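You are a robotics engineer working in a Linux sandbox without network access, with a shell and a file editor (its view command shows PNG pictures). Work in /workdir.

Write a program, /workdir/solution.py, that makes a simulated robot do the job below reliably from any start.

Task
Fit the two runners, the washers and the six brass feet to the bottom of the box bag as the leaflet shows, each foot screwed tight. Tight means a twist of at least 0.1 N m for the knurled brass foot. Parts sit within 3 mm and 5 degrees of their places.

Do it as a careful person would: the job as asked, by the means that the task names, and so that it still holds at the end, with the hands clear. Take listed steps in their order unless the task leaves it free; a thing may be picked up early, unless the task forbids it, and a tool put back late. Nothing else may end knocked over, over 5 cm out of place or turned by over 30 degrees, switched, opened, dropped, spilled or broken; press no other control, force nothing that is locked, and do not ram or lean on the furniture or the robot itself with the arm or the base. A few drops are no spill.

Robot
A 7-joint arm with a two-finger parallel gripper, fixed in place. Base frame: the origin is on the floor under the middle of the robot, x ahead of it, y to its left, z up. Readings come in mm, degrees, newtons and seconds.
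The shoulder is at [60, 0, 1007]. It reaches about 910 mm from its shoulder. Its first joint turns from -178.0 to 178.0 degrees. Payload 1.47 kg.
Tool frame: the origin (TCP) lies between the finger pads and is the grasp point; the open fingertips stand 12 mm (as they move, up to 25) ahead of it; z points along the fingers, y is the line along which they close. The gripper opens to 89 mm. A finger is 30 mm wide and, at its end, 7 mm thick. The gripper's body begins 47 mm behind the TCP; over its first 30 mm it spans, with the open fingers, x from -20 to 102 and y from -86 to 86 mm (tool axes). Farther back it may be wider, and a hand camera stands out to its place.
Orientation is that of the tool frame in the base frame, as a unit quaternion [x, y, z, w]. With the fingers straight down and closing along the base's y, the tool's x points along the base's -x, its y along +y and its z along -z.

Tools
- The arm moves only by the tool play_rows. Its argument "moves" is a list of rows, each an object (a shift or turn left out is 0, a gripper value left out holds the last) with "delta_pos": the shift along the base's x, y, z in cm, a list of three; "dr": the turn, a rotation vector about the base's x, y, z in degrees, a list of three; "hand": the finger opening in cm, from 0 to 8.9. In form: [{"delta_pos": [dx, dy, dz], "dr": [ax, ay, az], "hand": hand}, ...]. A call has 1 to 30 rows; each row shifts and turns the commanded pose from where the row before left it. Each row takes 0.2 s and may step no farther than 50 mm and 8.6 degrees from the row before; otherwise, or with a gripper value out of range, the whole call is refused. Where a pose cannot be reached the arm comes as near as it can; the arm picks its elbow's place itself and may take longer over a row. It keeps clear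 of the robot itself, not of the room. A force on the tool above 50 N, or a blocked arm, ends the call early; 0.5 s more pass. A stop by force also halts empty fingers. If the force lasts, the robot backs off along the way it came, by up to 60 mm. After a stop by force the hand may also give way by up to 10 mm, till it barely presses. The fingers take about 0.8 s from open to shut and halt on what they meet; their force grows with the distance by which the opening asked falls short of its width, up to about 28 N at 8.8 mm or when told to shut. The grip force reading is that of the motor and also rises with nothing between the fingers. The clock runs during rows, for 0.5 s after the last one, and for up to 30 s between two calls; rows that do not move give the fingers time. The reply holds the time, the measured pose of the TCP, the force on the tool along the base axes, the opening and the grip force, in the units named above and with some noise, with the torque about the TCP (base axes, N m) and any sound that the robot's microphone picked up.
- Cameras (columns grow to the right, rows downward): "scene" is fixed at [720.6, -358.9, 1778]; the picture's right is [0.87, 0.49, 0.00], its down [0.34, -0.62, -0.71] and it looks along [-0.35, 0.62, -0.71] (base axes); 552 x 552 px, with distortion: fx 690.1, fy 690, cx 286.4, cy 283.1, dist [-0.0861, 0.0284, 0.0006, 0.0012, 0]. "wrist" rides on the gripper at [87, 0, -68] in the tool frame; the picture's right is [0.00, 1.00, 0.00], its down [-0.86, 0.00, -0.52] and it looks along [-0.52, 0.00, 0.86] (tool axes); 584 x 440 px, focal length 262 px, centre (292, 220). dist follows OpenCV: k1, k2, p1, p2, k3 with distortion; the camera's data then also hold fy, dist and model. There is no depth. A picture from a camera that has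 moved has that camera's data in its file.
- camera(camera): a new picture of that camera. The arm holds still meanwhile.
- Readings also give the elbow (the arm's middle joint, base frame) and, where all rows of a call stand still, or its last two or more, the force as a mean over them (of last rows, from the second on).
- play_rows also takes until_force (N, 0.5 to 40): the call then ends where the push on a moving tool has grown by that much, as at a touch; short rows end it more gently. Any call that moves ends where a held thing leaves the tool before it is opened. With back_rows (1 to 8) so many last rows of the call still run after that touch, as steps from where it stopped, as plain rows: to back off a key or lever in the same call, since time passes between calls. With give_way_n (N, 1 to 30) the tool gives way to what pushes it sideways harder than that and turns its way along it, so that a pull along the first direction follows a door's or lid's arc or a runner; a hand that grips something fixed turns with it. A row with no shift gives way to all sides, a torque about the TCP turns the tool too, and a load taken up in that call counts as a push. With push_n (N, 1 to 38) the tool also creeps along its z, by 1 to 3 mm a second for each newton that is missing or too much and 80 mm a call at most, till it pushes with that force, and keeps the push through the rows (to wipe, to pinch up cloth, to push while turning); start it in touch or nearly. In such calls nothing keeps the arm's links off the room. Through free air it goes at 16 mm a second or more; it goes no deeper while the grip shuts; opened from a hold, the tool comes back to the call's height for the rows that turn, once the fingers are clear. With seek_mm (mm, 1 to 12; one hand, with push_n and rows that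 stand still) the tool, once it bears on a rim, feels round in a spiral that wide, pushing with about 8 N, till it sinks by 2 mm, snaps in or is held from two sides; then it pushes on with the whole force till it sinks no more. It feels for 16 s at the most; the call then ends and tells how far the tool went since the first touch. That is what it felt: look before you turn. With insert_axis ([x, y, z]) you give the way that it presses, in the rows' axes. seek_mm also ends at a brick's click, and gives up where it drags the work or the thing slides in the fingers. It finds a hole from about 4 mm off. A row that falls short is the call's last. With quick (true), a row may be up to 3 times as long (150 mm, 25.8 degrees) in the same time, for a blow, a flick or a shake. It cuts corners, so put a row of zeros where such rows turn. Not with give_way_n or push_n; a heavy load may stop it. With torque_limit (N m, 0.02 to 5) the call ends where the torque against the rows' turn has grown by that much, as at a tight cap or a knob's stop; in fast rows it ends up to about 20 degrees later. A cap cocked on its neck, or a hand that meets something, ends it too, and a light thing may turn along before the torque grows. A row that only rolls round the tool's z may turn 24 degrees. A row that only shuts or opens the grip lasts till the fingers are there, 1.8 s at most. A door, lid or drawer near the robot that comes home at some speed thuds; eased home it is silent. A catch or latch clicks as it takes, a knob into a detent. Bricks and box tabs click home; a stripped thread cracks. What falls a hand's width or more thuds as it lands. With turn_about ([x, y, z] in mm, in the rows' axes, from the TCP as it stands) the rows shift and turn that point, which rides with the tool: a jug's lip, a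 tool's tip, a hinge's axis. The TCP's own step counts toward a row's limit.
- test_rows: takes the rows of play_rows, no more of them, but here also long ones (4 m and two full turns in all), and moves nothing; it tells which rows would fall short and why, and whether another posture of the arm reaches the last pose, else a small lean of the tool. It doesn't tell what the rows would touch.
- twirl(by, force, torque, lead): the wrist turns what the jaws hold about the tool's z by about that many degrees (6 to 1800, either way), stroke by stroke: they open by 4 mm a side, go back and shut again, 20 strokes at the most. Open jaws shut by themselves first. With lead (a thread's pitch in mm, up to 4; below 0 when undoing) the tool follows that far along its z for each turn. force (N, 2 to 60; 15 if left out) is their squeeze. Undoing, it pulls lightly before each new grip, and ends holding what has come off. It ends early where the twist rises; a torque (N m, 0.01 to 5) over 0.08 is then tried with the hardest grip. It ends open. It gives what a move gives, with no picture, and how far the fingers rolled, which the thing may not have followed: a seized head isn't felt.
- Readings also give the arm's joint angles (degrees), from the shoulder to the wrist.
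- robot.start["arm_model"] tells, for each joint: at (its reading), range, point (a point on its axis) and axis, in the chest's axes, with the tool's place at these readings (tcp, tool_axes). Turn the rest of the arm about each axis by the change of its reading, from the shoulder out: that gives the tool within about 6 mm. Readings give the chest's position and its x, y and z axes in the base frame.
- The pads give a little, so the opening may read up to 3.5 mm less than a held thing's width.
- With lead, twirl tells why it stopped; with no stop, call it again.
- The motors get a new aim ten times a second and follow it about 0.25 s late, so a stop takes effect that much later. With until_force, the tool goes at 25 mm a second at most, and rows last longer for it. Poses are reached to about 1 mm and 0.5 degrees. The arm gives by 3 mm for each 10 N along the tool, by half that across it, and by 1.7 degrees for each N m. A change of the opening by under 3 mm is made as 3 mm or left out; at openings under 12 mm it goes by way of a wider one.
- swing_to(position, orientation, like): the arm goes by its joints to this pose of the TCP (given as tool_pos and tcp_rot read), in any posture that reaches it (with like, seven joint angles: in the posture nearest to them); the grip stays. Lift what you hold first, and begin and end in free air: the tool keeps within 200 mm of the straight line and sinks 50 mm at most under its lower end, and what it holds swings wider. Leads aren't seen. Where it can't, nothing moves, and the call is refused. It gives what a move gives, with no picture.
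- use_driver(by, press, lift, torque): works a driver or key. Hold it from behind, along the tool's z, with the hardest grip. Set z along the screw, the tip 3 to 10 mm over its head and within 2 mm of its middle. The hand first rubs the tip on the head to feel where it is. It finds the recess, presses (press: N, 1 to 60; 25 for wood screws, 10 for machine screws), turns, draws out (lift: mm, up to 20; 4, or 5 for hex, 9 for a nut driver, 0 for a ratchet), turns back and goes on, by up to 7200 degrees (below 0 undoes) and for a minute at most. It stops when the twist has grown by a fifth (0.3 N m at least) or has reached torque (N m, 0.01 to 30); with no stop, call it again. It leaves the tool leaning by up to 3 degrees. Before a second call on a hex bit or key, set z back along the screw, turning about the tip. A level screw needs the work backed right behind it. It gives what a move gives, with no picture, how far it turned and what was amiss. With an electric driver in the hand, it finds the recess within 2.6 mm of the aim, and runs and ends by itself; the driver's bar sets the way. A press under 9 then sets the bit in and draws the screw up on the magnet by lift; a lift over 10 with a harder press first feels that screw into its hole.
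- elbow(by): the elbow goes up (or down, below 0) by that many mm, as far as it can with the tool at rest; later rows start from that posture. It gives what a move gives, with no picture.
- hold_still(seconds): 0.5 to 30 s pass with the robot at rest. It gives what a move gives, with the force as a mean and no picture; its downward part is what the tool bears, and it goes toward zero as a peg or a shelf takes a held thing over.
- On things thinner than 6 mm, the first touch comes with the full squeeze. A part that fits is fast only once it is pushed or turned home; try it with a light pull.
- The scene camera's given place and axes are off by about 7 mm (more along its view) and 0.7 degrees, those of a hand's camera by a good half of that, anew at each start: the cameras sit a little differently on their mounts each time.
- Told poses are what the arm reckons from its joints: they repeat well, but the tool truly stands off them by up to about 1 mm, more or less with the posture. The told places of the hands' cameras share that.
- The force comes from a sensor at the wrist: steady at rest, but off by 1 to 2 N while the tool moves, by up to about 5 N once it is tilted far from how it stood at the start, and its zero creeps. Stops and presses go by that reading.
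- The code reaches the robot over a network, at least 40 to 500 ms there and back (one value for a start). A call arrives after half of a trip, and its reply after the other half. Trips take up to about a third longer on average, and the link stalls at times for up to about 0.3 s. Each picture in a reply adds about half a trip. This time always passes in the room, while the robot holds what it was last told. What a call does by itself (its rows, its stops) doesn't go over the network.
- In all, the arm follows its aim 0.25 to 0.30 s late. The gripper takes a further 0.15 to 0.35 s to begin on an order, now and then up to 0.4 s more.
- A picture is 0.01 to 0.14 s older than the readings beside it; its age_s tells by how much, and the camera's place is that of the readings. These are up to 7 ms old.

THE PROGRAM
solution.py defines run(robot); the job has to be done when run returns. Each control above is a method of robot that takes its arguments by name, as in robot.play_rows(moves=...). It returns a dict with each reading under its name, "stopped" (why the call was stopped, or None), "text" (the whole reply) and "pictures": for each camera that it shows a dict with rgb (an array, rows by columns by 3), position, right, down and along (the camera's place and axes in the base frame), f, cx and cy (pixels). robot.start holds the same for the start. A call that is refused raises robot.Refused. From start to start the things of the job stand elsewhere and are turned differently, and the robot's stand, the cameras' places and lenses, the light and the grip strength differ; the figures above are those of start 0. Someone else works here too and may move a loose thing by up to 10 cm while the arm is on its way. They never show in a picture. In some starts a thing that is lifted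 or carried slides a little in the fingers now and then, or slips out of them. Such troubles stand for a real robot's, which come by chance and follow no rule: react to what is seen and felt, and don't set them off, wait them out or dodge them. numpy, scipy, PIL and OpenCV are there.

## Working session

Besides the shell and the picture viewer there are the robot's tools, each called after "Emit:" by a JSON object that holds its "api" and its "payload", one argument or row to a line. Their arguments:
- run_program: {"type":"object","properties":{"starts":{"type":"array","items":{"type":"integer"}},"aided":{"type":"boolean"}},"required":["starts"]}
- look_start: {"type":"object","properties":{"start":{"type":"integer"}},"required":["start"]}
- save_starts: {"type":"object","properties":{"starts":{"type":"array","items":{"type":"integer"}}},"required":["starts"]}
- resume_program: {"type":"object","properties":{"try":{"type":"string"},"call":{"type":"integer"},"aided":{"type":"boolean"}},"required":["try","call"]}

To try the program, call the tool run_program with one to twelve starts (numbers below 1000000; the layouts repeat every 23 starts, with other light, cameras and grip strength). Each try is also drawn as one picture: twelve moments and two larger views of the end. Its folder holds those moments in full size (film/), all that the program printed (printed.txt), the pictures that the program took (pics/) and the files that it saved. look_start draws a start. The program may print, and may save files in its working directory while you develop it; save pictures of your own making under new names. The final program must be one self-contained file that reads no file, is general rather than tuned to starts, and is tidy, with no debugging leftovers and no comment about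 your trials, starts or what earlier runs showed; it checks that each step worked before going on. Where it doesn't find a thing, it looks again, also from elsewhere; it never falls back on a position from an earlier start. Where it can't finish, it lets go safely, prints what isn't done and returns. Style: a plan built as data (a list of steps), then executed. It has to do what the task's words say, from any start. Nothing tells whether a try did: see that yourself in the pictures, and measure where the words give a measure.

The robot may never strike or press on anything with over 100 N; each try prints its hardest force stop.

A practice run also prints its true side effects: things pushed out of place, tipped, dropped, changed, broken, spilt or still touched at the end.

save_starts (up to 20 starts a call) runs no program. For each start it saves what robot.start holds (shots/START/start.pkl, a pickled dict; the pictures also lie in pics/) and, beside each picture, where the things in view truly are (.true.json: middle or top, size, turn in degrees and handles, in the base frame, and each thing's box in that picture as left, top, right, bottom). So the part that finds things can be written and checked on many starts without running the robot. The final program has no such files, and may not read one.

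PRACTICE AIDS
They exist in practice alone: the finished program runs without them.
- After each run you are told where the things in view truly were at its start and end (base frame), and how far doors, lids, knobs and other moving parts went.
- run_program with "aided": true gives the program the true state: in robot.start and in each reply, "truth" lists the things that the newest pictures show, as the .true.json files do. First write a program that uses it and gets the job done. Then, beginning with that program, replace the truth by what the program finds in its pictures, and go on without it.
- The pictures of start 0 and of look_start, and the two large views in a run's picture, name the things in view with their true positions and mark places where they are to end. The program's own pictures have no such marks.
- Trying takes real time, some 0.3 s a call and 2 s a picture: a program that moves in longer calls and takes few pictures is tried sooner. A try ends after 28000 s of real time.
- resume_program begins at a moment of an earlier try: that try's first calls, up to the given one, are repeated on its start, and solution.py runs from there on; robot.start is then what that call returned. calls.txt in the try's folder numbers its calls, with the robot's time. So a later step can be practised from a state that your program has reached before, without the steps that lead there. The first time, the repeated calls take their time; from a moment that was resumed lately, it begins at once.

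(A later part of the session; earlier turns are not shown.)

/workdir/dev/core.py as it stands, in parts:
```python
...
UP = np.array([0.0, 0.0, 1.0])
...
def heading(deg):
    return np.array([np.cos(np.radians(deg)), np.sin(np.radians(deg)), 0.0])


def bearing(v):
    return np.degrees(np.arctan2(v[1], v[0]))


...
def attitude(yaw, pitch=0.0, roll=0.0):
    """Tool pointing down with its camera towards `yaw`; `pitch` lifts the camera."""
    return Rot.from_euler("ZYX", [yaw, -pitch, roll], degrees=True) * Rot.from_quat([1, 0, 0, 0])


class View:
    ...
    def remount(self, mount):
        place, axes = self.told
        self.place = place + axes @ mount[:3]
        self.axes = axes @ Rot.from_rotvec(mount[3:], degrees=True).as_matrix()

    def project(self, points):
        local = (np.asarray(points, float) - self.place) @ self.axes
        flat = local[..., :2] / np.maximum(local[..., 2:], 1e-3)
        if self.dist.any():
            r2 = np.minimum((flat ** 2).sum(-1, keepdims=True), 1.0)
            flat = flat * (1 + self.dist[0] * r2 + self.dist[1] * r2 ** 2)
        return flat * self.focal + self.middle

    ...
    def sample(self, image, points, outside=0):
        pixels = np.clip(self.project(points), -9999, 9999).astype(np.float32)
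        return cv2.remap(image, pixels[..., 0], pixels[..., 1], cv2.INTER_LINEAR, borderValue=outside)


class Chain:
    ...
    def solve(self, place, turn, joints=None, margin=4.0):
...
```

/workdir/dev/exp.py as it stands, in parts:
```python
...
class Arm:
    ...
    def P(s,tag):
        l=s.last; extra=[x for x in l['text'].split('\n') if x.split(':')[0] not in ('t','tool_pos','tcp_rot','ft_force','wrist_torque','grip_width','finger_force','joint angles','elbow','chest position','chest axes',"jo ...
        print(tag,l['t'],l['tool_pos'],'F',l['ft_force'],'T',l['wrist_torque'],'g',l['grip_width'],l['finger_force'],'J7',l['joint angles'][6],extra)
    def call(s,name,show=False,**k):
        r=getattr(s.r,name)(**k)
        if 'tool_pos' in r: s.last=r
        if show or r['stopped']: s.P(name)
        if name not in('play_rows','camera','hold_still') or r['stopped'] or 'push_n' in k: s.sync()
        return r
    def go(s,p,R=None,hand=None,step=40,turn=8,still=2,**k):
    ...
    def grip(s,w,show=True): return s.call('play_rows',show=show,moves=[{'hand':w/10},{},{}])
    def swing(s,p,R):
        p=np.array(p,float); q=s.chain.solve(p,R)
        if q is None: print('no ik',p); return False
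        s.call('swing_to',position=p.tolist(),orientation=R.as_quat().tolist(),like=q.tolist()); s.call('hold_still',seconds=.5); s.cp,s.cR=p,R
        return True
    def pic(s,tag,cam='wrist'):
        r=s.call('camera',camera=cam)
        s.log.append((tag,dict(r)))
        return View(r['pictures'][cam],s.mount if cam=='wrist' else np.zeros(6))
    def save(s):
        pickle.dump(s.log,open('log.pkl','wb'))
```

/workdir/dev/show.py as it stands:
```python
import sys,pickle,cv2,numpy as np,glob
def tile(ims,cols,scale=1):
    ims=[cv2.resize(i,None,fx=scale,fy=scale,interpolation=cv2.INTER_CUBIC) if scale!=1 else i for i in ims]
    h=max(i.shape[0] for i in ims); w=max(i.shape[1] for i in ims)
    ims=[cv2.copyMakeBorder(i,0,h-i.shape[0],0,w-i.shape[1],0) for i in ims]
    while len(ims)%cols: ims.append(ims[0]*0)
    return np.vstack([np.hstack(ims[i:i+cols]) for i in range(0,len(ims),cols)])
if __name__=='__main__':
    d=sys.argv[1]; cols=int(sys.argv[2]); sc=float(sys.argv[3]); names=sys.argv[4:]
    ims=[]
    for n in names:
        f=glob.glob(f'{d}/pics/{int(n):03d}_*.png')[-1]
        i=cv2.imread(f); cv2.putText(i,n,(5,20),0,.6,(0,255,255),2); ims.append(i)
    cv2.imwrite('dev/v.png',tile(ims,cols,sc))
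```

```bash
cd /workdir; cat dev/core.py dev/exp.py > solution.py; cat >> solution.py <<'E'
def bag_blob(v):
    f=cv2.GaussianBlur(v.rgb,(0,0),1).astype(np.float32)+4
    R,G,B=f.transpose(2,0,1); u=np.log(R/G); w=np.log(G/B)
    m=((u>0.2)&(w<0.35*u)).astype(np.uint8)*255
    gx,gy=np.meshgrid(np.arange(-300,1000,2.),np.arange(-700,1000,2.),indexing='ij')
    o=v.sample(m,np.dstack([gx,gy,gx*0+861]))>128
    o=ndimage.binary_opening(o,np.ones((9,9)))
    l,n=ndimage.label(o); a=np.bincount(l.ravel())[1:]*4; i=a.argmax()
    return a[i],np.c_[gx[l==i+1],gy[l==i+1]]
def run(robot):
    a=Arm(robot)
    try:
        area,pts=max((bag_blob(View(p)) for p in robot.start['pictures'].values()),key=lambda x:x[0])
        c=np.r_[pts.mean(0),0]; az=bearing(c-a.chain.shoulder)
        a.swing(c-heading(az)*70+UP*1120,attitude(az,31))
        v=a.pic('first'); area,pts=bag_blob(v)
        (x,y),(w,h),ang=cv2.minAreaRect(pts.astype(np.float32))
        f=ang+(90 if w>h else 0); f=az+((f-az+90)%180-90); c=np.array([x,y,0]); print(c,w,h,f)
        F,L=heading(f),heading(f+90)
        for fx,fy in [(-190,0),(-190,190),(30,190),(30,0),(30,-250),(-190,-250)]:
            p=c+F*(fx-40)+L*fy+UP*1060
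            while a.chain.solve(p,attitude(f,31)) is None: p-=F*20
            a.go(p,attitude(f,31)); a.pic('survey')
        a.go(c-F*100+UP*1060)
        a.go(c-F*100+UP*950,attitude(f,0))
        for yaw,p in [(-90,c),(0,c-F*60),(90,c)]:
            a.go(p+UP*930,attitude(f+yaw,0)); a.pic('bag')
        a.go(c-F*30+UP*930,attitude(f,31)); a.pic('bag')
    finally: a.save()
E
```

```text
(no output)
```

Emit:
{"api": "run_program", "payload": {
  "starts": [2,17]
}}

```text
start 2: the program ran to its end; ended at 38 s after 25 calls; force stops 0; side effects: none; picture: runs/006_start2/film.png
truly, at the start (base frame, mm): tan leather runner middle [453.0, 206.0, 759.0], turned -103.0 degrees; tan leather runner middle [507.0, 193.0, 759.0], turned -103.0 degrees; black washer middle [526.0, 369.0, 758.0], turned -80.0 degrees; black washer middle [585.0, 379.0, 758.0], turned -80.0 degrees; black washer middle [644.0, 390.0, 758.0], turned -80.0 degrees; black washer middle [549.0, -20.0, 758.0], turned -90.0 degrees; black washer middle [609.0, -20.0, 758.0], turned -90.0 degrees; black washer middle [669.0, -20.0, 758.0], turned -90.0 degrees; knurled brass foot middle [702.0, 400.0, 747.0], turned 27.0 degrees; knurled brass foot middle [793.0, 361.0, 747.0], turned 52.0 degrees; knurled brass foot middle [481.0, -102.0, 747.0], turned -20.0 degrees; knurled brass foot middle [533.0, 52.0, 747.0], turned -130.0 degrees; knurled brass foot middle [550.0, -134.0, 747.0], turned -46.0 degrees; runner rest middle [480.0, 200.0, 747.0], turned -103.0 degrees; red tint bottle middle [484.0, -194.0, 782.0], turned -94.0 degrees; upturned box bag middle [651.0, 175.0, 816.0], turned -90.0 degrees
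truly, at the end (base frame, mm): tan leather runner middle [453.0, 206.0, 759.0], turned -103.0 degrees; tan leather runner middle [507.0, 193.0, 759.0], turned -103.0 degrees; black washer middle [526.0, 369.0, 758.0], turned -80.0 degrees; black washer middle [585.0, 379.0, 758.0], turned -80.0 degrees; black washer middle [644.0, 390.0, 758.0], turned -80.0 degrees; black washer middle [549.0, -20.0, 758.0], turned -90.0 degrees; black washer middle [609.0, -20.0, 758.0], turned -90.0 degrees; black washer middle [669.0, -20.0, 758.0], turned -90.0 degrees; knurled brass foot middle [702.0, 400.0, 747.0], turned 27.0 degrees; knurled brass foot middle [793.0, 361.0, 747.0], turned 52.0 degrees; knurled brass foot middle [760.0, 152.0, 747.0], turned -67.0 degrees; knurled brass foot middle [481.0, -102.0, 747.0], turned -20.0 degrees; knurled brass foot middle [550.0, -134.0, 747.0], turned -46.0 degrees; upturned box bag middle [651.0, 175.0, 816.0], turned -90.0 degrees; runner rest middle [480.0, 200.0, 747.0], turned -103.0 degrees; fittings board middle [609.0, -47.0, 751.0], turned -90.0 degrees
[654.99993896 175.99998474   0.        ] 129.99996948242188 231.99996948242188 0.0

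start 17: the program ran to its end; ended at 37 s after 25 calls; force stops 0; side effects: none; picture: runs/006_start17/film.png
truly, at the start (base frame, mm): tan leather runner middle [294.0, 373.0, 759.0], turned -49.0 degrees; tan leather runner middle [336.0, 410.0, 759.0], turned -49.0 degrees; black washer middle [223.0, 573.0, 758.0], turned -29.0 degrees; black washer middle [252.0, 626.0, 758.0], turned -29.0 degrees; black washer middle [281.0, 678.0, 758.0], turned -29.0 degrees; black washer middle [462.0, 250.0, 758.0], turned -47.0 degrees; black washer middle [506.0, 291.0, 758.0], turned -47.0 degrees; black washer middle [550.0, 332.0, 758.0], turned -47.0 degrees; knurled brass foot middle [189.0, 495.0, 747.0], turned 5.0 degrees; knurled brass foot middle [269.0, 779.0, 747.0], turned -105.0 degrees; knurled brass foot middle [437.0, 314.0, 747.0], turned 152.0 degrees; knurled brass foot middle [517.0, 159.0, 747.0], turned 30.0 degrees; knurled brass foot middle [626.0, 301.0, 750.0], turned 144.0 degrees; red tint bottle middle [550.0, 135.0, 782.0], turned -49.0 degrees; black tint bottle middle [606.0, 190.0, 782.0], turned -25.0 degrees; fittings board middle [524.0, 271.0, 751.0], turned -47.0 degrees
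truly, at the end (base frame, mm): tan leather runner middle [294.0, 373.0, 759.0], turned -49.0 degrees; tan leather runner middle [336.0, 410.0, 759.0], turned -49.0 degrees; black washer middle [223.0, 573.0, 758.0], turned -29.0 degrees; black washer middle [252.0, 626.0, 758.0], turned -29.0 degrees; black washer middle [281.0, 678.0, 758.0], turned -29.0 degrees; black washer middle [462.0, 250.0, 758.0], turned -47.0 degrees; black washer middle [506.0, 291.0, 758.0], turned -47.0 degrees; black washer middle [550.0, 332.0, 758.0], turned -47.0 degrees; knurled brass foot middle [189.0, 495.0, 747.0], turned 5.0 degrees; knurled brass foot middle [269.0, 779.0, 747.0], turned -105.0 degrees; knurled brass foot middle [482.0, 599.0, 747.0], turned -102.0 degrees; knurled brass foot middle [626.0, 301.0, 750.0], turned 144.0 degrees; upturned box bag middle [407.0, 514.0, 816.0], turned -45.0 degrees; runner rest middle [315.0, 392.0, 747.0], turned -49.0 degrees; fittings board middle [228.0, 639.0, 751.0], turned -29.0 degrees; leaflet middle [634.0, 676.0, 873.0], turned -40.0 degrees
[408.50006104 516.50006104   0.        ] 134.35028076171875 237.58786010742188 45.0
```

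```bash
cd /workdir; python3 dev/show.py runs/006_start17 3 1 $(ls runs/006_start17/pics | grep wrist.png | sed -n 2,10p | cut -c1-3)
```

```text
(no output)
```

View /workdir/dev/v.png

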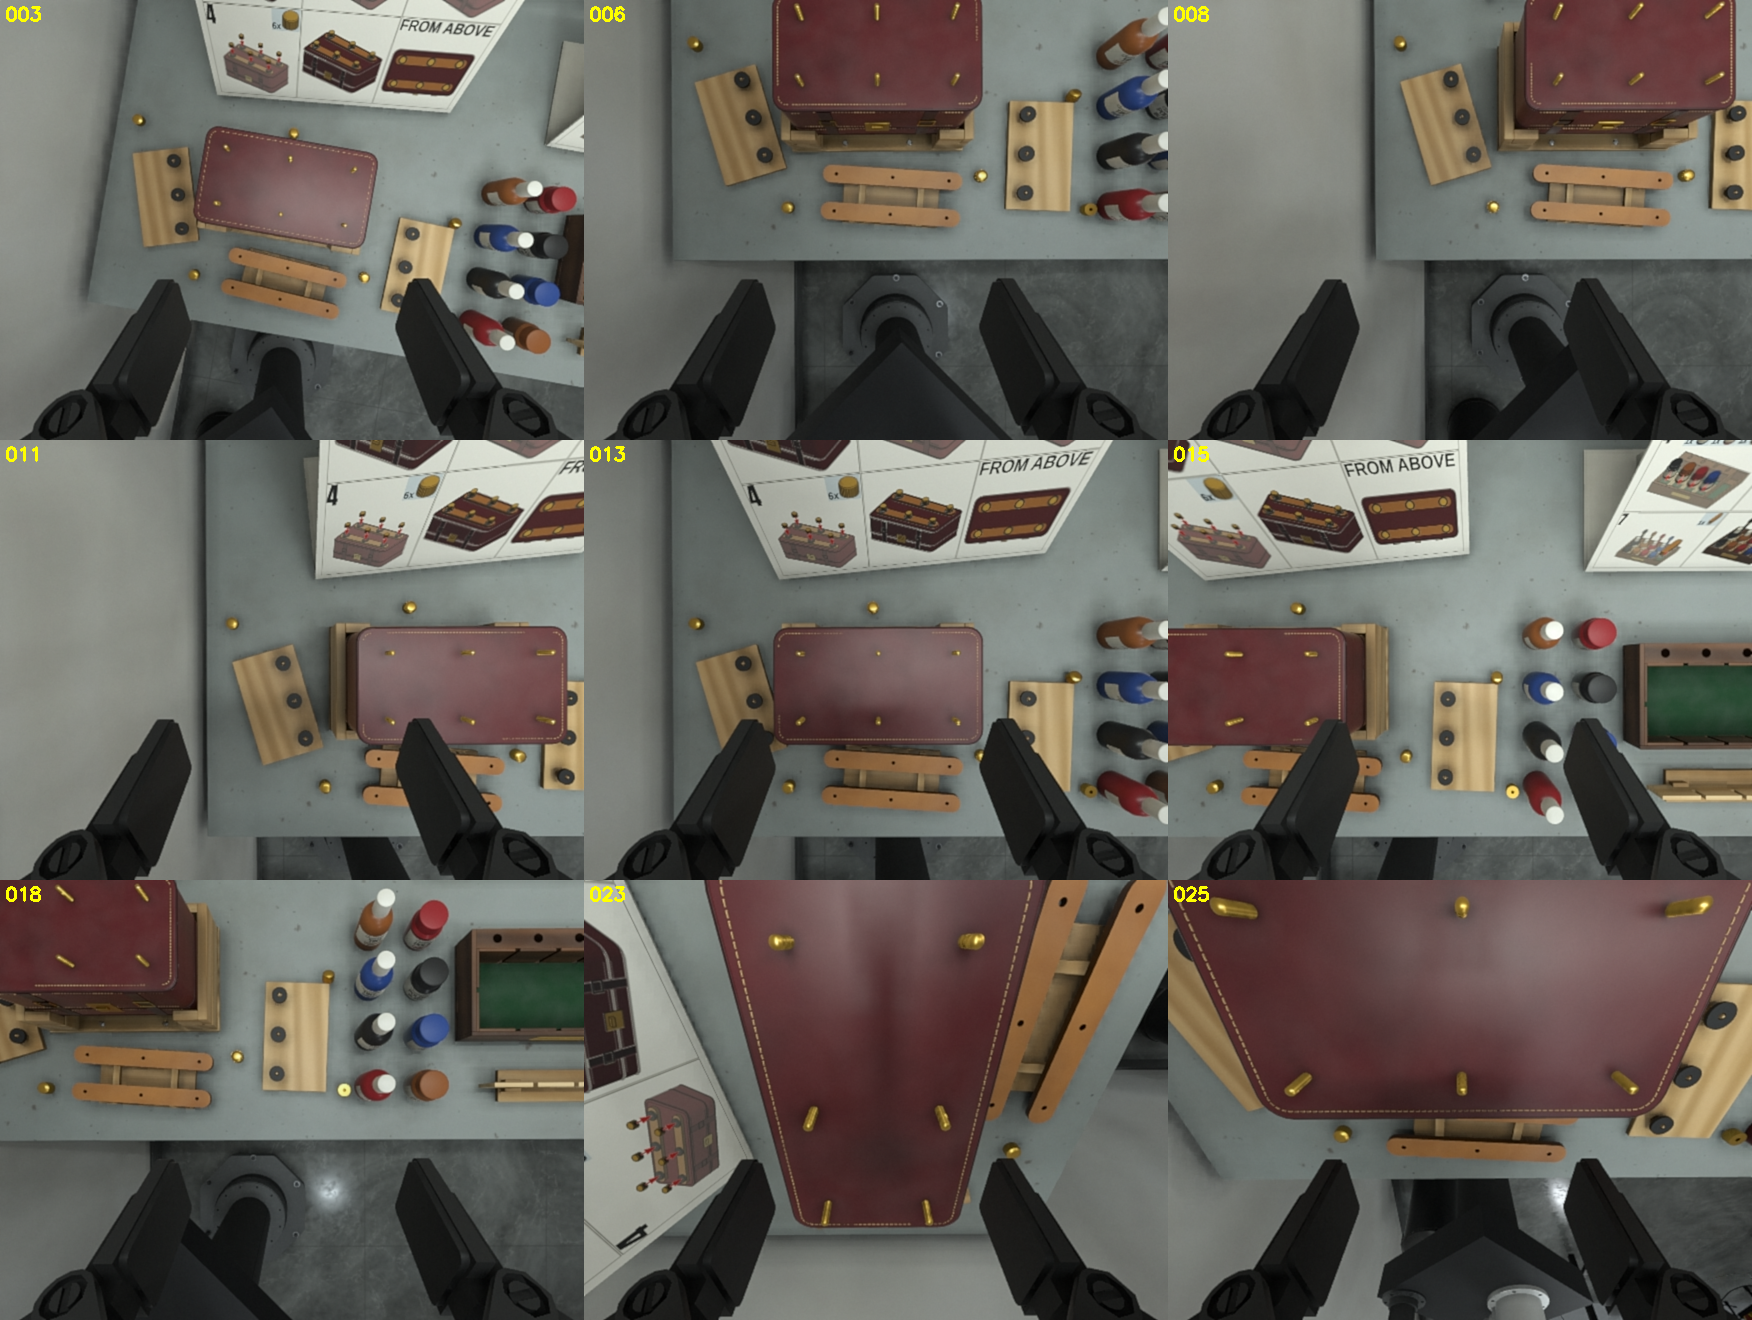

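```bash
cd /workdir; cat > dev/vis.py <<'E'

ANGLES = np.linspace(0, 2 * np.pi, 24, endpoint=False)
DIRECTIONS = np.array([np.cos(ANGLES), np.sin(ANGLES)])


def lathe(profile, count=32):
    turn = np.linspace(0, 2 * np.pi, count, endpoint=False)
    return np.vstack([np.c_[r * np.cos(turn), r * np.sin(turn), np.full(count, z)] for r, z in profile])


def extent(pixels):
    return (pixels @ DIRECTIONS).max(-2)


def blob(score, expected, slack, zoom=4):
    """Extent of the patch of positive `score` that best covers the expected outline."""
    low = np.floor(expected.min(0) - slack).astype(int)
    high = np.ceil(expected.max(0) + slack).astype(int) + 1
    low, high = np.maximum(low, 0), np.minimum(high, score.shape[::-1])
    if (high - low).min() < 4:
        return None
    patch = cv2.resize(score[low[1]:high[1], low[0]:high[0]], None, fx=zoom, fy=zoom, interpolation=cv2.INTER_LINEAR)
    labels, count = ndimage.label(ndimage.binary_fill_holes(patch > 0))
    best = None
    area = cv2.contourArea(cv2.convexHull(expected.astype(np.float32)))
    for label in range(1, count + 1):
        pixels = (np.argwhere(labels == label)[:, ::-1] + 0.5) / zoom - 0.5 + low
        if 0.4 < len(pixels) / zoom ** 2 / area < 2.0:
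            seen = extent(pixels)
            miss = np.abs(seen - extent(expected)).mean()
            if best is None or miss < best[0]:
                best = miss, seen
    return best and best[1]
E
cat > dev/t2.py <<'E'
import sys; sys.path.insert(0,'dev')
exec(open('dev/core.py').read()); exec(open('dev/vis.py').read())
import pickle,json
from show import tile
np.set_printoptions(linewidth=200,suppress=True,precision=2)
for run,c,f in(('006_start2',(655,176),0),('006_start17',(408.5,516.5),45)):
    log=pickle.load(open(f'runs/{run}/log.pkl','rb'))
    views=[View(r['pictures']['wrist']) for t,r in log if t in('bag','survey')]
    def score(v):
        R,G,B=v.rgb.astype(np.float32).transpose(2,0,1)
        return G-1.25*B-6
    def shape(h,r=2.5): return lathe([(r,0)]+[(r*np.cos(a),h-r+r*np.sin(a)) for a in np.linspace(0,np.pi/2,6)])
    S=np.array([np.r_[c,861]+heading(f)*a+heading(f+90)*b for a in(-37,37) for b in(-85,0,85)])
    x=np.r_[np.zeros(6),S.ravel(),20,0]
    for it,slack in enumerate((18,5,4)):
        obs=[];crops=[]
        for v in views:
            v.remount(x[:6]); sc=score(v)
            for i in range(6):
                e=v.project(shape(x[24])+x[6+3*i:9+3*i])
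                if e.min()<3 or e[:,0].max()>581 or e[:,1].max()>437: continue
                b=blob(sc,e,slack)
                if b is not None:
                    obs.append((v,i,b))
                    cx,cy=e.mean(0).astype(int); im=cv2.copyMakeBorder(v.rgb,20,20,20,20,0)[cy:cy+40,cx:cx+40]; m=cv2.copyMakeBorder(sc,20,20,20,20,0)[cy:cy+40,cx:cx+40]
                    im=cv2.resize(im,None,fx=4,fy=4,interpolation=cv2.INTER_CUBIC); m=cv2.resize(m,None,fx=4,fy=4)>0
                    cv2.drawContours(im,cv2.findContours(m.astype(np.uint8),cv2.RETR_LIST,cv2.CHAIN_APPROX_NONE)[0],-1,(0,255,255),1); crops.append(im)
        def res(x):
            for v in views: v.remount(x[:6])
            sh=shape(x[24])
            return np.concatenate([extent(v.project(sh+x[6+3*i:9+3*i]))+x[25]-b for v,i,b in obs])
        r=least_squares(res,x,loss='soft_l1',f_scale=.5); x=r.x
        print(len(obs),x[:6],x[24:],np.sqrt((r.fun**2).mean()),np.median(abs(r.fun)))
    cov=np.linalg.inv(r.jac.T@r.jac); print(np.sqrt(np.diag(cov))[:9])
    S=x[6:24].reshape(6,3); m=S.mean(0); print(m); print((S-m)@np.c_[heading(f),heading(f+90),UP])
    cv2.imwrite('dev/v.png',tile(crops,11)[...,::-1])
E
python3 dev/t2.py
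```

```text
55 [-0.08 -1.9  -3.02 -0.39 -0.03 -0.31] [18.72  0.35] 0.8990759126459049 0.35237270594405956
55 [-0.08 -1.9  -3.02 -0.39 -0.03 -0.31] [18.72  0.35] 0.8990758956934344 0.3523728853116168
55 [-0.08 -1.9  -3.02 -0.39 -0.03 -0.31] [18.72  0.35] 0.8990758956934344 0.3523728853116168
[0.08 0.19 0.2  0.03 0.02 0.02 0.1  0.11 0.27]
[653.72 174.57 863.3 ]
[[-37.19 -84.91   0.17]
 [-37.07   0.01   0.05]
 [-36.9   85.     0.07]
 [ 36.9  -84.96   0.06]
 [ 37.05  -0.09  -0.25]
 [ 37.21  84.94  -0.1 ]]
54 [-0.28 -2.05  4.57 -0.22  0.04  0.25] [18.87  0.52] 0.4793228420973639 0.33644307252913563
48 [-0.19 -2.14  4.66 -0.25  0.01  0.25] [18.93  0.48] 0.48786003733132566 0.34371937418608667
48 [-0.19 -2.14  4.66 -0.25  0.01  0.25] [18.93  0.48] 0.48786003733132566 0.34371937418608667
[0.08 0.18 0.19 0.03 0.02 0.02 0.11 0.12 0.27]
[409.21 515.44 862.75]
[[-37.03 -84.81   0.19]
 [-37.05  -0.06   0.01]
 [-37.06  84.92  -0.08]
 [ 37.02 -84.81   0.1 ]
 [ 37.05  -0.1   -0.17]
 [ 37.09  84.85  -0.05]]
```

View /workdir/dev/v.png

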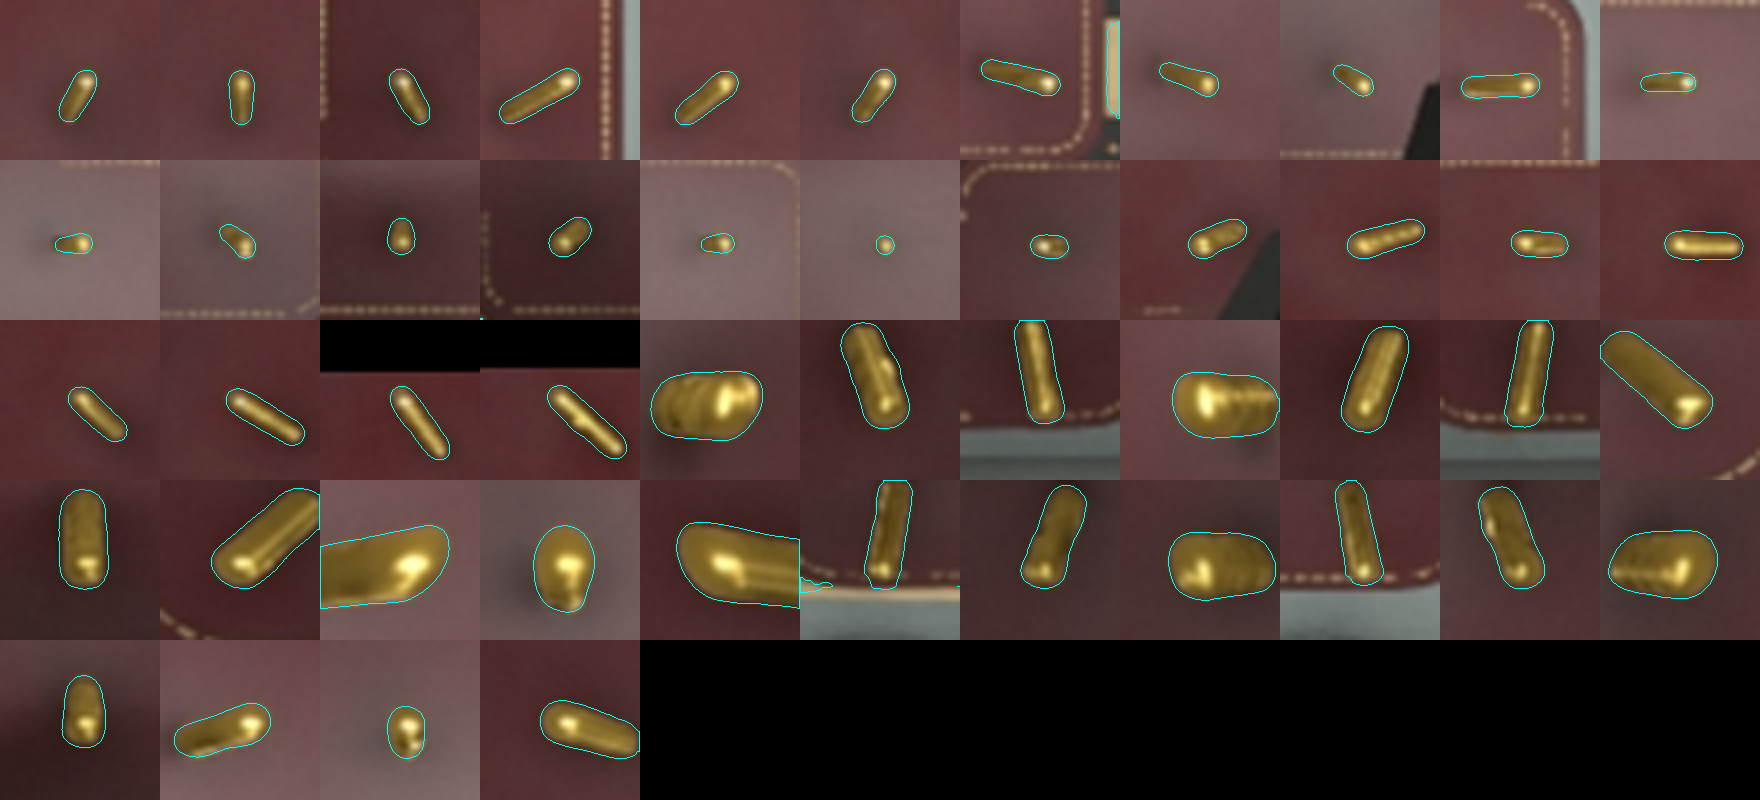

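```bash
cd /workdir; cat > dev/t3.py <<'E'
exec(open('dev/t2.py').read().split('for run,c,f')[0])
for run,c,f in(('006_start17',(408.5,516.5),45),('006_start2',(655,176),0)):
    log=pickle.load(open(f'runs/{run}/log.pkl','rb'))
    views=[View(r['pictures']['wrist']) for t,r in log if t in('bag','survey')]
    def score(v):
        R,G,B=v.rgb.astype(np.float32).transpose(2,0,1)
        return G-1.25*B-6
    def shape(p): return lathe([(p[0],0),(p[0],p[1]),(p[2],p[3])])
    G=np.array([(a,b,0) for a in(-37,37) for b in(-85,0,85)])
    def studs(x): return x[6:9]+Rot.from_euler('z',x[9],degrees=True).apply(G)
    x=np.r_[np.zeros(6),c,862,f,2.5,17,1,19,0.4]
    for it,slack in enumerate((18,5)):
        obs=[]
        for v in views:
            v.remount(x[:6]); sc=score(v)
            for i in range(6):
                e=v.project(shape(x[10:14])+studs(x)[i])
                if e.min()<3 or e[:,0].max()>581 or e[:,1].max()>437: continue
                b=blob(sc,e,slack)
                if b is not None: obs.append((v,i,b))
        def res(x):
            for v in views: v.remount(x[:6])
            sh=shape(x[10:14]); S=studs(x)
            return np.concatenate([extent(v.project(sh+S[i]))+x[14]-b for v,i,b in obs])
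        r=least_squares(res,x,loss='cauchy',f_scale=.4); x=r.x
    print(len(obs),x,np.sqrt((r.fun**2).mean()),np.median(abs(r.fun)))
mount=x[:6]
log=pickle.load(open(f'runs/003_start2/log.pkl','rb')); V={t:View(r['pictures']['wrist'],mount) for t,r in log}
# runner holes
ax=heading(-103)
for k in(-85,0,85):
    x0=np.r_[np.array([453,206,763])+ax*k,3]
    obs=[]
    for t in('runner','runner2','over'):
        v=V[t]; R,G,B=v.rgb.astype(np.float32).transpose(2,0,1)
        b=blob(40-(R-B),v.project(lathe([(3,0)])+x0[:3]),5)
        if b is not None: obs.append((v,b))
    r=least_squares(lambda x:np.concatenate([extent(v.project(lathe([(x[3],0)])+x[:3]))-b for v,b in obs]),x0); print(len(obs),r.x,r.fun.std())
x0=np.r_[549,-20,756,12,4]; obs=[]
for t in('washer','bag0low','bag0','over'):
    v=V[t]; R,G,B=v.rgb.astype(np.float32).transpose(2,0,1)
    b=blob(18-(R-B),v.project(lathe([(12,0),(12,4)])+x0[:3]),5)
    if b is not None: obs.append((v,b))
r=least_squares(lambda x:np.concatenate([extent(v.project(lathe([(x[3],0),(x[3],x[4])])+x[:3]))-b for v,b in obs]),x0); print(len(obs),r.x,r.fun.std())
for P in([481,-102,740],[533,52,740]):
  x0=np.r_[P,9,10,8,12.5,4,13.5]; obs=[]
  sh=lambda x:lathe([(x[3],0),(x[3],x[4]),(x[5],x[6]),(x[7],x[8])])+x[:3]
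  for v in list(V.values())+views:
    e=v.project(sh(x0))
    if e.min()<3 or e[:,0].max()>581 or e[:,1].max()>437: continue
    b=blob(score(v)-5,e,5)
    if b is not None: obs.append((v,b))
  r=least_squares(lambda x:np.concatenate([extent(v.project(sh(x)))-b for v,b in obs]),x0,loss='cauchy',f_scale=.5); print(len(obs),r.x,r.fun.std())
E
python3 dev/t3.py
```

```text
48 [ -0.24  -2.25   4.56  -0.28   0.04   0.24 409.23 515.42 862.71  44.99   2.59  17.11   0.3   19.18   0.36] 0.4880975543564967 0.3397668097657416
55 [ -0.1   -1.8   -3.2   -0.38  -0.03  -0.31 653.7  174.6  863.47  -0.09   2.49  17.09   1.92  17.62   0.35] 0.900209593995067 0.3209172370587936
2 [471.33 288.28 755.13   3.01] 0.20763385362196873
2 [451.38 203.94 760.52   2.93] 0.1873089493609822
3 [432.56 123.31 762.83   2.14] 0.5166990931732424
4 [547.76 -19.43 756.03  11.14   5.05] 0.4962753884059167
8 [ 481.1  -102.07  740.96    8.36    9.83    8.66    9.68    3.58   11.98] 0.7407191275614562
13 [532.16  52.35 740.02   7.81  11.62   8.96  10.2    4.68  13.54] 0.971873298756087
```

```bash
cd /workdir; cat dev/core.py dev/vis.py dev/exp.py > solution.py; cat >> solution.py <<'E'
def run(robot):
    a=Arm(robot); a.mount=np.array([-0.1,-1.8,-3.2,-0.38,-0.03,-0.31])
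    S=lambda i,j: np.array([653.7+37*i,174.6+85*j,0])
    def holes(v,c,ax,z):
        R,G,B=v.rgb.astype(np.float32).transpose(2,0,1); out=[]
        for k in(-85,0,85):
            p=np.r_[c[:2],z]+ax*k; b=blob(40-(R-B),v.project(lathe([(3,0)])+p),8)
            if b is None: out.append(None); continue
            r=least_squares(lambda x:extent(v.project(lathe([(x[2],0)])+[x[0],x[1],z]))-b,[p[0],p[1],3]); out.append(r.x.round(2))
        print('holes',out); return out
    try:
        a.swing([400,50,900],attitude(0))
        for w in(0,18,26,40,60):
            a.go([400,50,772],hand=w); a.grip(w,False); a.go([400,50,750],until_force=3,step=3,still=0); a.call('hold_still',seconds=.5,show=True)
        a.go([400,50,900],hand=40)
        a.go([507,193,900],attitude(-103)); a.go([507,193,810])
        h=holes(a.pic('r'),[507,193],heading(-103),763)
        c=h[1][:2]; yaw=bearing(h[2][:2]-h[0][:2]); print(yaw)
        a.go([*c,778],attitude(yaw)); a.grip(0); 
        a.go([*c,930]); a.P('lifted'); v=a.pic('held'); holes(v,a.p,heading(yaw),a.p[2]-15)
        a.go(S(1,0)+UP*930,attitude(-90.09)); a.go(S(1,0)+UP*908); v=a.pic('over'); h=holes(v,a.p,heading(-90),a.p[2]-15)
        a.go(S(1,0)+UP*882,step=2,until_force=6,still=0); a.call('hold_still',seconds=.5,show=True); a.pic('down')
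        a.grip(40); a.go(S(1,0)+UP*930); a.pic('left')
        a.go([549,-20,930],attitude(-90),hand=36); a.go([549,67,800]); v=a.pic('w')
        R,G,B=v.rgb.astype(np.float32).transpose(2,0,1); sh=lathe([(12,0),(12,4)])
        b=blob(25-(R-B),v.project(sh+[549,-20,756]),8)
        c=least_squares(lambda x:extent(v.project(sh+[x[0],x[1],756]))+x[2]-b,[549,-20,0]).x; print('washer',c); c=c[:2]
        a.go([*c,800]); a.pic('w2'); a.go([*c,779]); a.grip(0); a.go([*c,930]); a.P('lifted'); a.pic('held')
        a.go(S(1,-1)+UP*930); a.go(S(1,-1)+UP*910); a.pic('over')
        a.go(S(1,-1)+UP*890,step=2,until_force=6,still=0); a.call('hold_still',seconds=.5,show=True); a.pic('down')
        a.grip(36); a.go(S(1,-1)+UP*930); a.pic('left')
        c=(481.1,-102.07)
        a.go([*c,930],attitude(0),hand=32); a.go([*c,790]); a.pic('f'); a.go([*c,765.5]); a.grip(0); a.go([*c,930]); a.P('lifted'); a.pic('held')
        a.go(S(1,-1)+UP*930); a.go(S(1,-1)+UP*915); a.pic('over')
        a.go(S(1,-1)+UP*895,step=2,until_force=4,still=0); a.call('hold_still',seconds=.5,show=True); a.pic('down')
        a.call('twirl',show=True,by=1800,lead=0.8,torque=0.15); a.pic('tw')
    finally: a.save()
E
```

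```text
(no output)
```

Emit:
{"api": "run_program", "payload": {
  "starts": [2]
}}

```text
start 2: the program ran to its end; ended at 155 s after 72 calls; force stops 1, the hardest at 50 N; side effects: none; picture: runs/007_start2/film.png
truly, at the start (base frame, mm): tan leather runner middle [453.0, 206.0, 759.0], turned -103.0 degrees; tan leather runner middle [507.0, 193.0, 759.0], turned -103.0 degrees; black washer middle [526.0, 369.0, 758.0], turned -80.0 degrees; black washer middle [585.0, 379.0, 758.0], turned -80.0 degrees; black washer middle [644.0, 390.0, 758.0], turned -80.0 degrees; black washer middle [549.0, -20.0, 758.0], turned -90.0 degrees; black washer middle [609.0, -20.0, 758.0], turned -90.0 degrees; black washer middle [669.0, -20.0, 758.0], turned -90.0 degrees; knurled brass foot middle [702.0, 400.0, 747.0], turned 27.0 degrees; knurled brass foot middle [793.0, 361.0, 747.0], turned 52.0 degrees; knurled brass foot middle [481.0, -102.0, 747.0], turned -20.0 degrees; knurled brass foot middle [533.0, 52.0, 747.0], turned -130.0 degrees; knurled brass foot middle [550.0, -134.0, 747.0], turned -46.0 degrees; runner rest middle [480.0, 200.0, 747.0], turned -103.0 degrees; red tint bottle middle [484.0, -194.0, 782.0], turned -94.0 degrees; upturned box bag middle [651.0, 175.0, 816.0], turned -90.0 degrees
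truly, at the end (base frame, mm): tan leather runner middle [453.0, 206.0, 759.0], turned -103.0 degrees; tan leather runner middle [691.0, 174.0, 867.0], turned -90.0 degrees; black washer middle [526.0, 369.0, 758.0], turned -80.0 degrees; black washer middle [585.0, 379.0, 758.0], turned -80.0 degrees; black washer middle [644.0, 390.0, 758.0], turned -80.0 degrees; black washer middle [690.0, 90.0, 873.0], turned -94.0 degrees; black washer middle [609.0, -20.0, 758.0], turned -90.0 degrees; black washer middle [669.0, -20.0, 758.0], turned -90.0 degrees; knurled brass foot middle [702.0, 400.0, 747.0], turned 27.0 degrees; knurled brass foot middle [793.0, 361.0, 747.0], turned 52.0 degrees; knurled brass foot middle [691.0, 89.0, 884.0], turned 8.0 degrees; knurled brass foot middle [550.0, -134.0, 747.0], turned -46.0 degrees; upturned box bag middle [651.0, 174.0, 816.0], turned -90.0 degrees; leaflet middle [902.0, 74.0, 873.0], turned -87.0 degrees; fittings board middle [610.0, -47.0, 751.0], turned -90.0 degrees; runner rest middle [480.0, 200.0, 747.0], turned -103.0 degrees
y_rows 52.4 [691.0, 174.9, 887.7] F [0.1, -0.1, 0.1] T [0.02, 0.01, 0.0] g 39.7 0.2 J7 109.8 ['mean force: [-0.03, 0.01, 0.27]']
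play_rows 58.4 [553.5, 51.0, 814.8] F [-3.1, -2.8, 2.8] T [0.13, -0.06, -0.09] g 35.5 0.0 J7 100.9 ['mean force: [-9.18, -20.23, 25.17]', 'stops so far: 1, the hardest at 50 N', 'stopped in row 6: the force on the tool passed its limit at 50 N (the readings are from after the stop); the commanded pose is now the measured one']
washer [ 5.48539020e+02 -2.05495507e+01 -5.00185732e-01]
play_rows 63.2 [549.4, -19.8, 778.9] F [-0.1, 0.0, 0.4] T [0.01, -0.01, 0.0] g 24.0 27.8 J7 91.6 ['mean force: [-0.05, 0.07, 0.23]', 'stops so far: 1, the hardest at 50 N']
lifted 65.0 [549.4, -19.3, 930.6] F [0.1, 0.0, 0.1] T [0.0, 0.01, 0.01] g 24.0 27.6 J7 90.1 ['mean force: [-0.15, 0.06, 0.53]', 'stops so far: 1, the hardest at 50 N']
play_rows 70.6 [691.6, 90.7, 902.3] F [-0.1, 0.0, 0.4] T [0.0, 0.01, 0.0] g 24.0 28.0 J7 103.2 ['stops so far: 1, the hardest at 50 N', "stopped in row 7: the force on the tool changed by as much as was asked; the commanded pose now lies on the row's line, as far along as the tool got"]
hold_still 71.6 [691.7, 90.7, 902.8] F [-0.1, -0.1, 0.2] T [0.01, -0.01, 0.0] g 24.0 28.1 J7 103.2 ['mean force: [0.08, 0.02, 0.14]', 'stops so far: 1, the hardest at 50 N']
play_rows 73.5 [691.7, 90.7, 902.7] F [0.0, -0.2, -0.1] T [0.03, 0.01, 0.0] g 35.5 0.0 J7 103.2 ['mean force: [0.09, 0.04, 0.15]', 'stops so far: 1, the hardest at 50 N']
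play_rows 83.2 [480.6, -102.6, 765.3] F [-0.1, -0.1, 0.4] T [0.0, 0.01, 0.01] g 18.2 28.2 J7 -11.9 ['mean force: [-0.05, -0.01, 0.31]', 'stops so far: 1, the hardest at 50 N']
lifted 85.2 [480.4, -102.4, 930.0] F [0.0, 0.2, 0.1] T [-0.02, 0.01, 0.0] g 18.2 28.0 J7 -14.2 ['mean force: [-0.02, 0.15, 0.7]', 'stops so far: 1, the hardest at 50 N']
play_rows 91.4 [690.2, 89.5, 905.1] F [0.7, 0.4, 0.4] T [-0.03, 0.07, 0.0] g 18.2 27.9 J7 13.4 ['stops so far: 1, the hardest at 50 N', "stopped in row 8: the force on the tool changed by as much as was asked; the commanded pose now lies on the row's line, as far along as the tool got"]
hold_still 92.5 [690.2, 89.5, 905.1] F [0.4, 0.2, 0.2] T [-0.01, 0.03, 0.0] g 18.2 27.7 J7 13.4 ['mean force: [0.5, 0.21, 0.28]', 'stops so far: 1, the hardest at 50 N']
twirl 155.1 [691.0, 88.6, 901.7] F [0.1, 0.3, 0.1] T [-0.04, 0.01, 0.01] g 28.5 0.0 J7 160.2 ['mean force: [0.2, 0.25, 0.07]', 'stops so far: 1, the hardest at 50 N', 'fingers rolled: 1060.0', 'strokes: 7']
```

```bash
cd /workdir; grep -v "^play_rows.*stopped in" runs/007_start2/printed.txt | head -14 | cut -c1-200; python3 dev/show.py runs/007_start2 4 .8 $(ls runs/007_start2/pics | grep wrist.png | sed -n '3,6p;9,12p;14,17p' | cut -c1-3)
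```

```text
hold_still 10.4 [400.3, 49.8, 764.4] F [-0.2, 0.2, 0.2] T [-0.02, -0.04, 0.01] g 0.0 22.8 J7 8.0 ['mean force: [-0.1, 0.07, 0.1]']
hold_still 15.4 [400.5, 50.0, 765.1] F [-0.1, -0.2, 0.5] T [0.05, -0.01, 0.0] g 17.9 0.0 J7 8.0 ['mean force: [-0.08, 0.1, 0.42]']
hold_still 20.4 [399.5, 50.2, 765.0] F [0.2, 0.1, 0.2] T [-0.01, 0.02, 0.0] g 25.9 0.0 J7 8.1 ['mean force: [0.02, -0.07, 0.23]']
hold_still 25.4 [400.0, 49.4, 764.2] F [0.0, 0.1, 0.3] T [-0.03, -0.01, 0.0] g 40.0 0.0 J7 7.9 ['mean force: [-0.09, 0.12, 0.38]']
hold_still 30.7 [399.6, 50.4, 761.0] F [0.0, 0.3, 0.7] T [-0.01, 0.03, 0.0] g 60.2 0.1 J7 8.2 ['mean force: [-0.07, 0.27, 0.77]']
holes [array([526.44, 275.43,   1.97]), array([506.82, 193.01,   2.51]), array([487.14, 110.21,   2.72])]
-103.37999499255321
play_rows 40.9 [507.0, 193.5, 778.3] F [0.1, 0.3, 0.2] T [-0.05, 0.01, 0.0] g 25.9 27.6 J7 132.1 ['mean force: [0.08, 0.16, 0.04]']
lifted 42.8 [506.6, 193.6, 930.5] F [0.0, 0.1, -0.6] T [0.0, 0.0, 0.0] g 25.9 27.3 J7 128.0 ['mean force: [-0.45, -0.16, -0.06]']
holes [None, array([506.42, 193.33,   3.27]), array([486.7 , 109.65,   2.33])]
holes [array([690.44, 259.63,   2.08]), None, array([689.94,  88.9 ,   2.53])]
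hold_still 50.6 [691.2, 174.9, 887.9] F [0.1, 0.2, 1.0] T [-0.03, 0.05, -0.01] g 25.9 28.3 J7 109.8 ['mean force: [-0.19, 0.02, 0.82]']
play_rows 52.4 [691.0, 174.9, 887.7] F [0.1, -0.1, 0.1] T [0.02, 0.01, 0.0] g 39.7 0.2 J7 109.8 ['mean force: [-0.03, 0.01, 0.27]']
washer [ 5.48539020e+02 -2.05495507e+01 -5.00185732e-01]
```

View /workdir/dev/v.png

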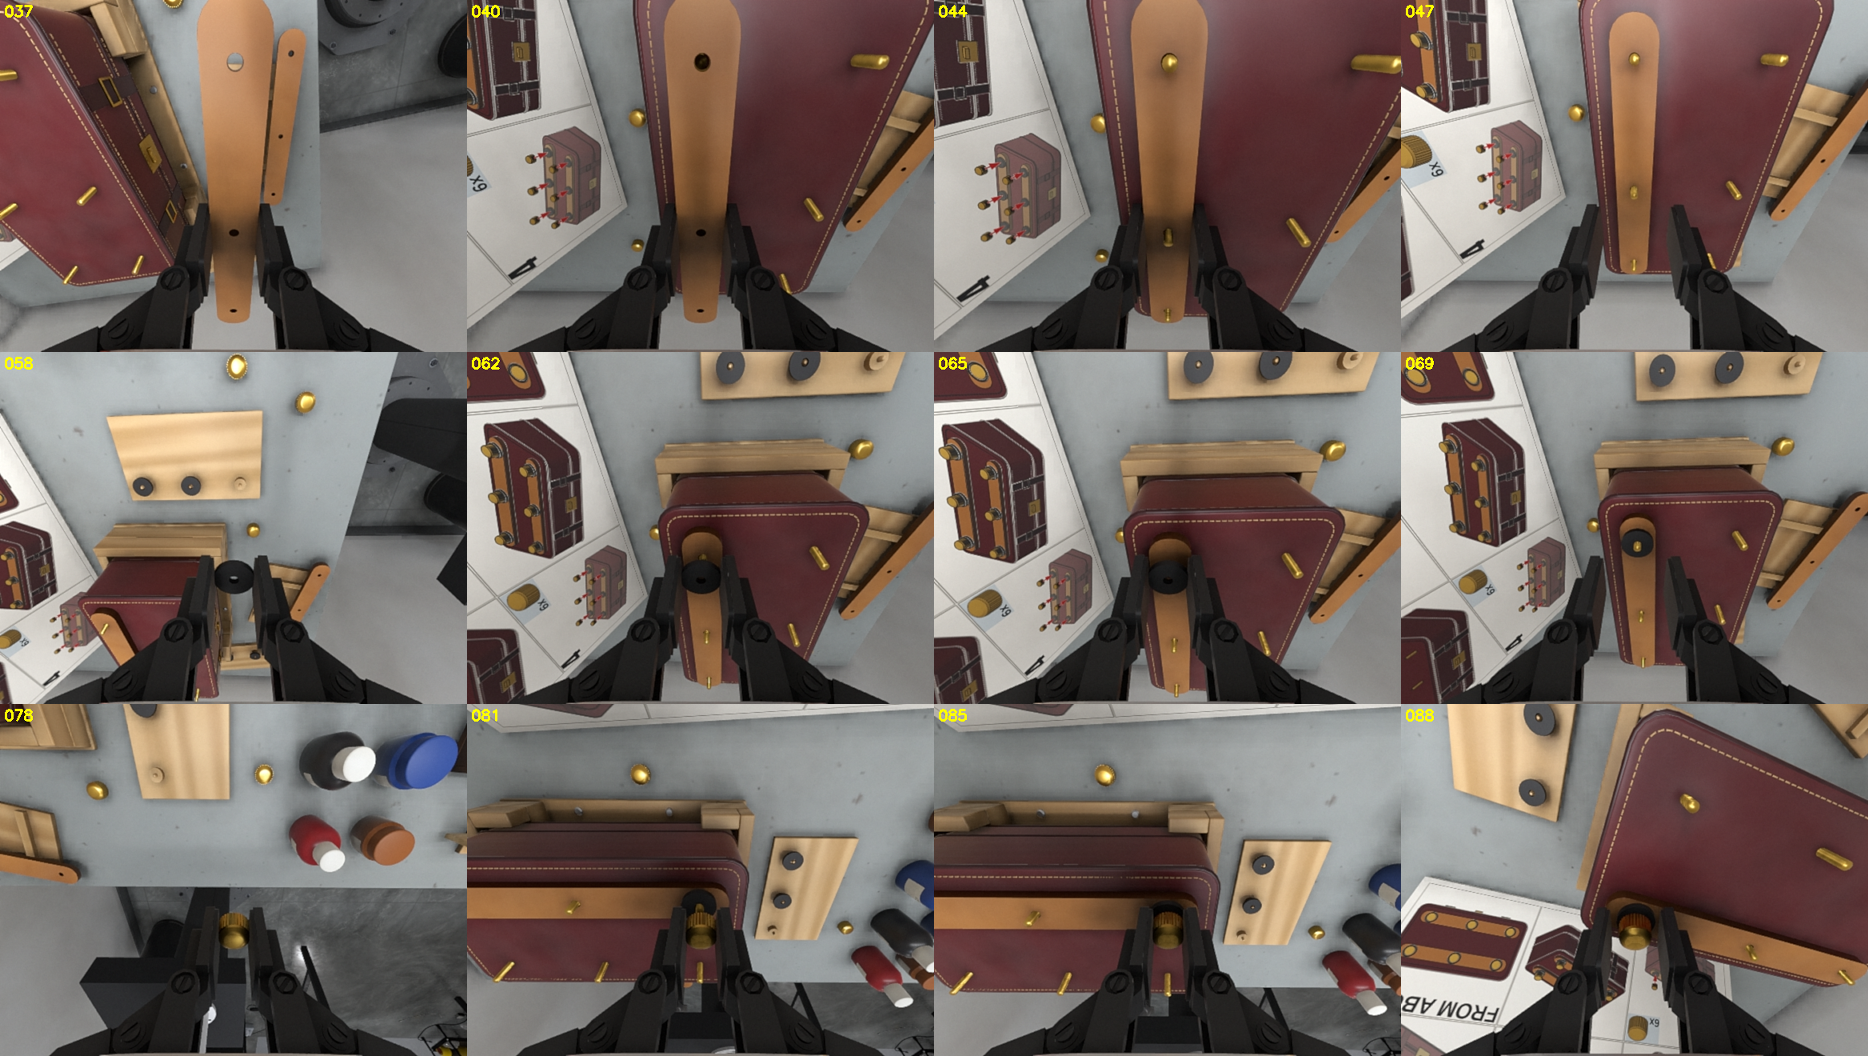

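```bash
cd /workdir; tail -4 runs/007_start2/calls.txt; cat dev/core.py dev/vis.py dev/exp.py > solution.py; cat >> solution.py <<'E'
def run(robot):
    a=Arm(robot); a.mount=np.array([-0.1,-1.8,-3.2,-0.38,-0.03,-0.31])
    try:
        for i in range(3):
            r=a.call('twirl',show=True,by=1800,lead=0.8,torque=0.15); print({k:v for k,v in r.items() if k not in('text','pictures','chest axes','chest position','elbow')})
            if r['t']-robot.start['t']<60*(i+1): break
        a.pic('tw')
        a.grip(0)
        for i in range(8):
            a.call('play_rows',moves=[{'dr':[0,0,-3]},{},{},{}],show=True)
        for i in range(2):
            a.call('play_rows',moves=[{'dr':[0,0,2]},{},{},{}],show=True)
        a.grip(30)
    finally: a.save()
E
```

```text
69 92.5 s hold_still
70 92.6 s camera
71 155.1 s twirl
72 155.2 s camera
```

Emit:
{"api": "resume_program", "payload": {
  "try": "007_start2",
  "call": 88
}}

```text
refused: call: 1 to 72 in that try
```

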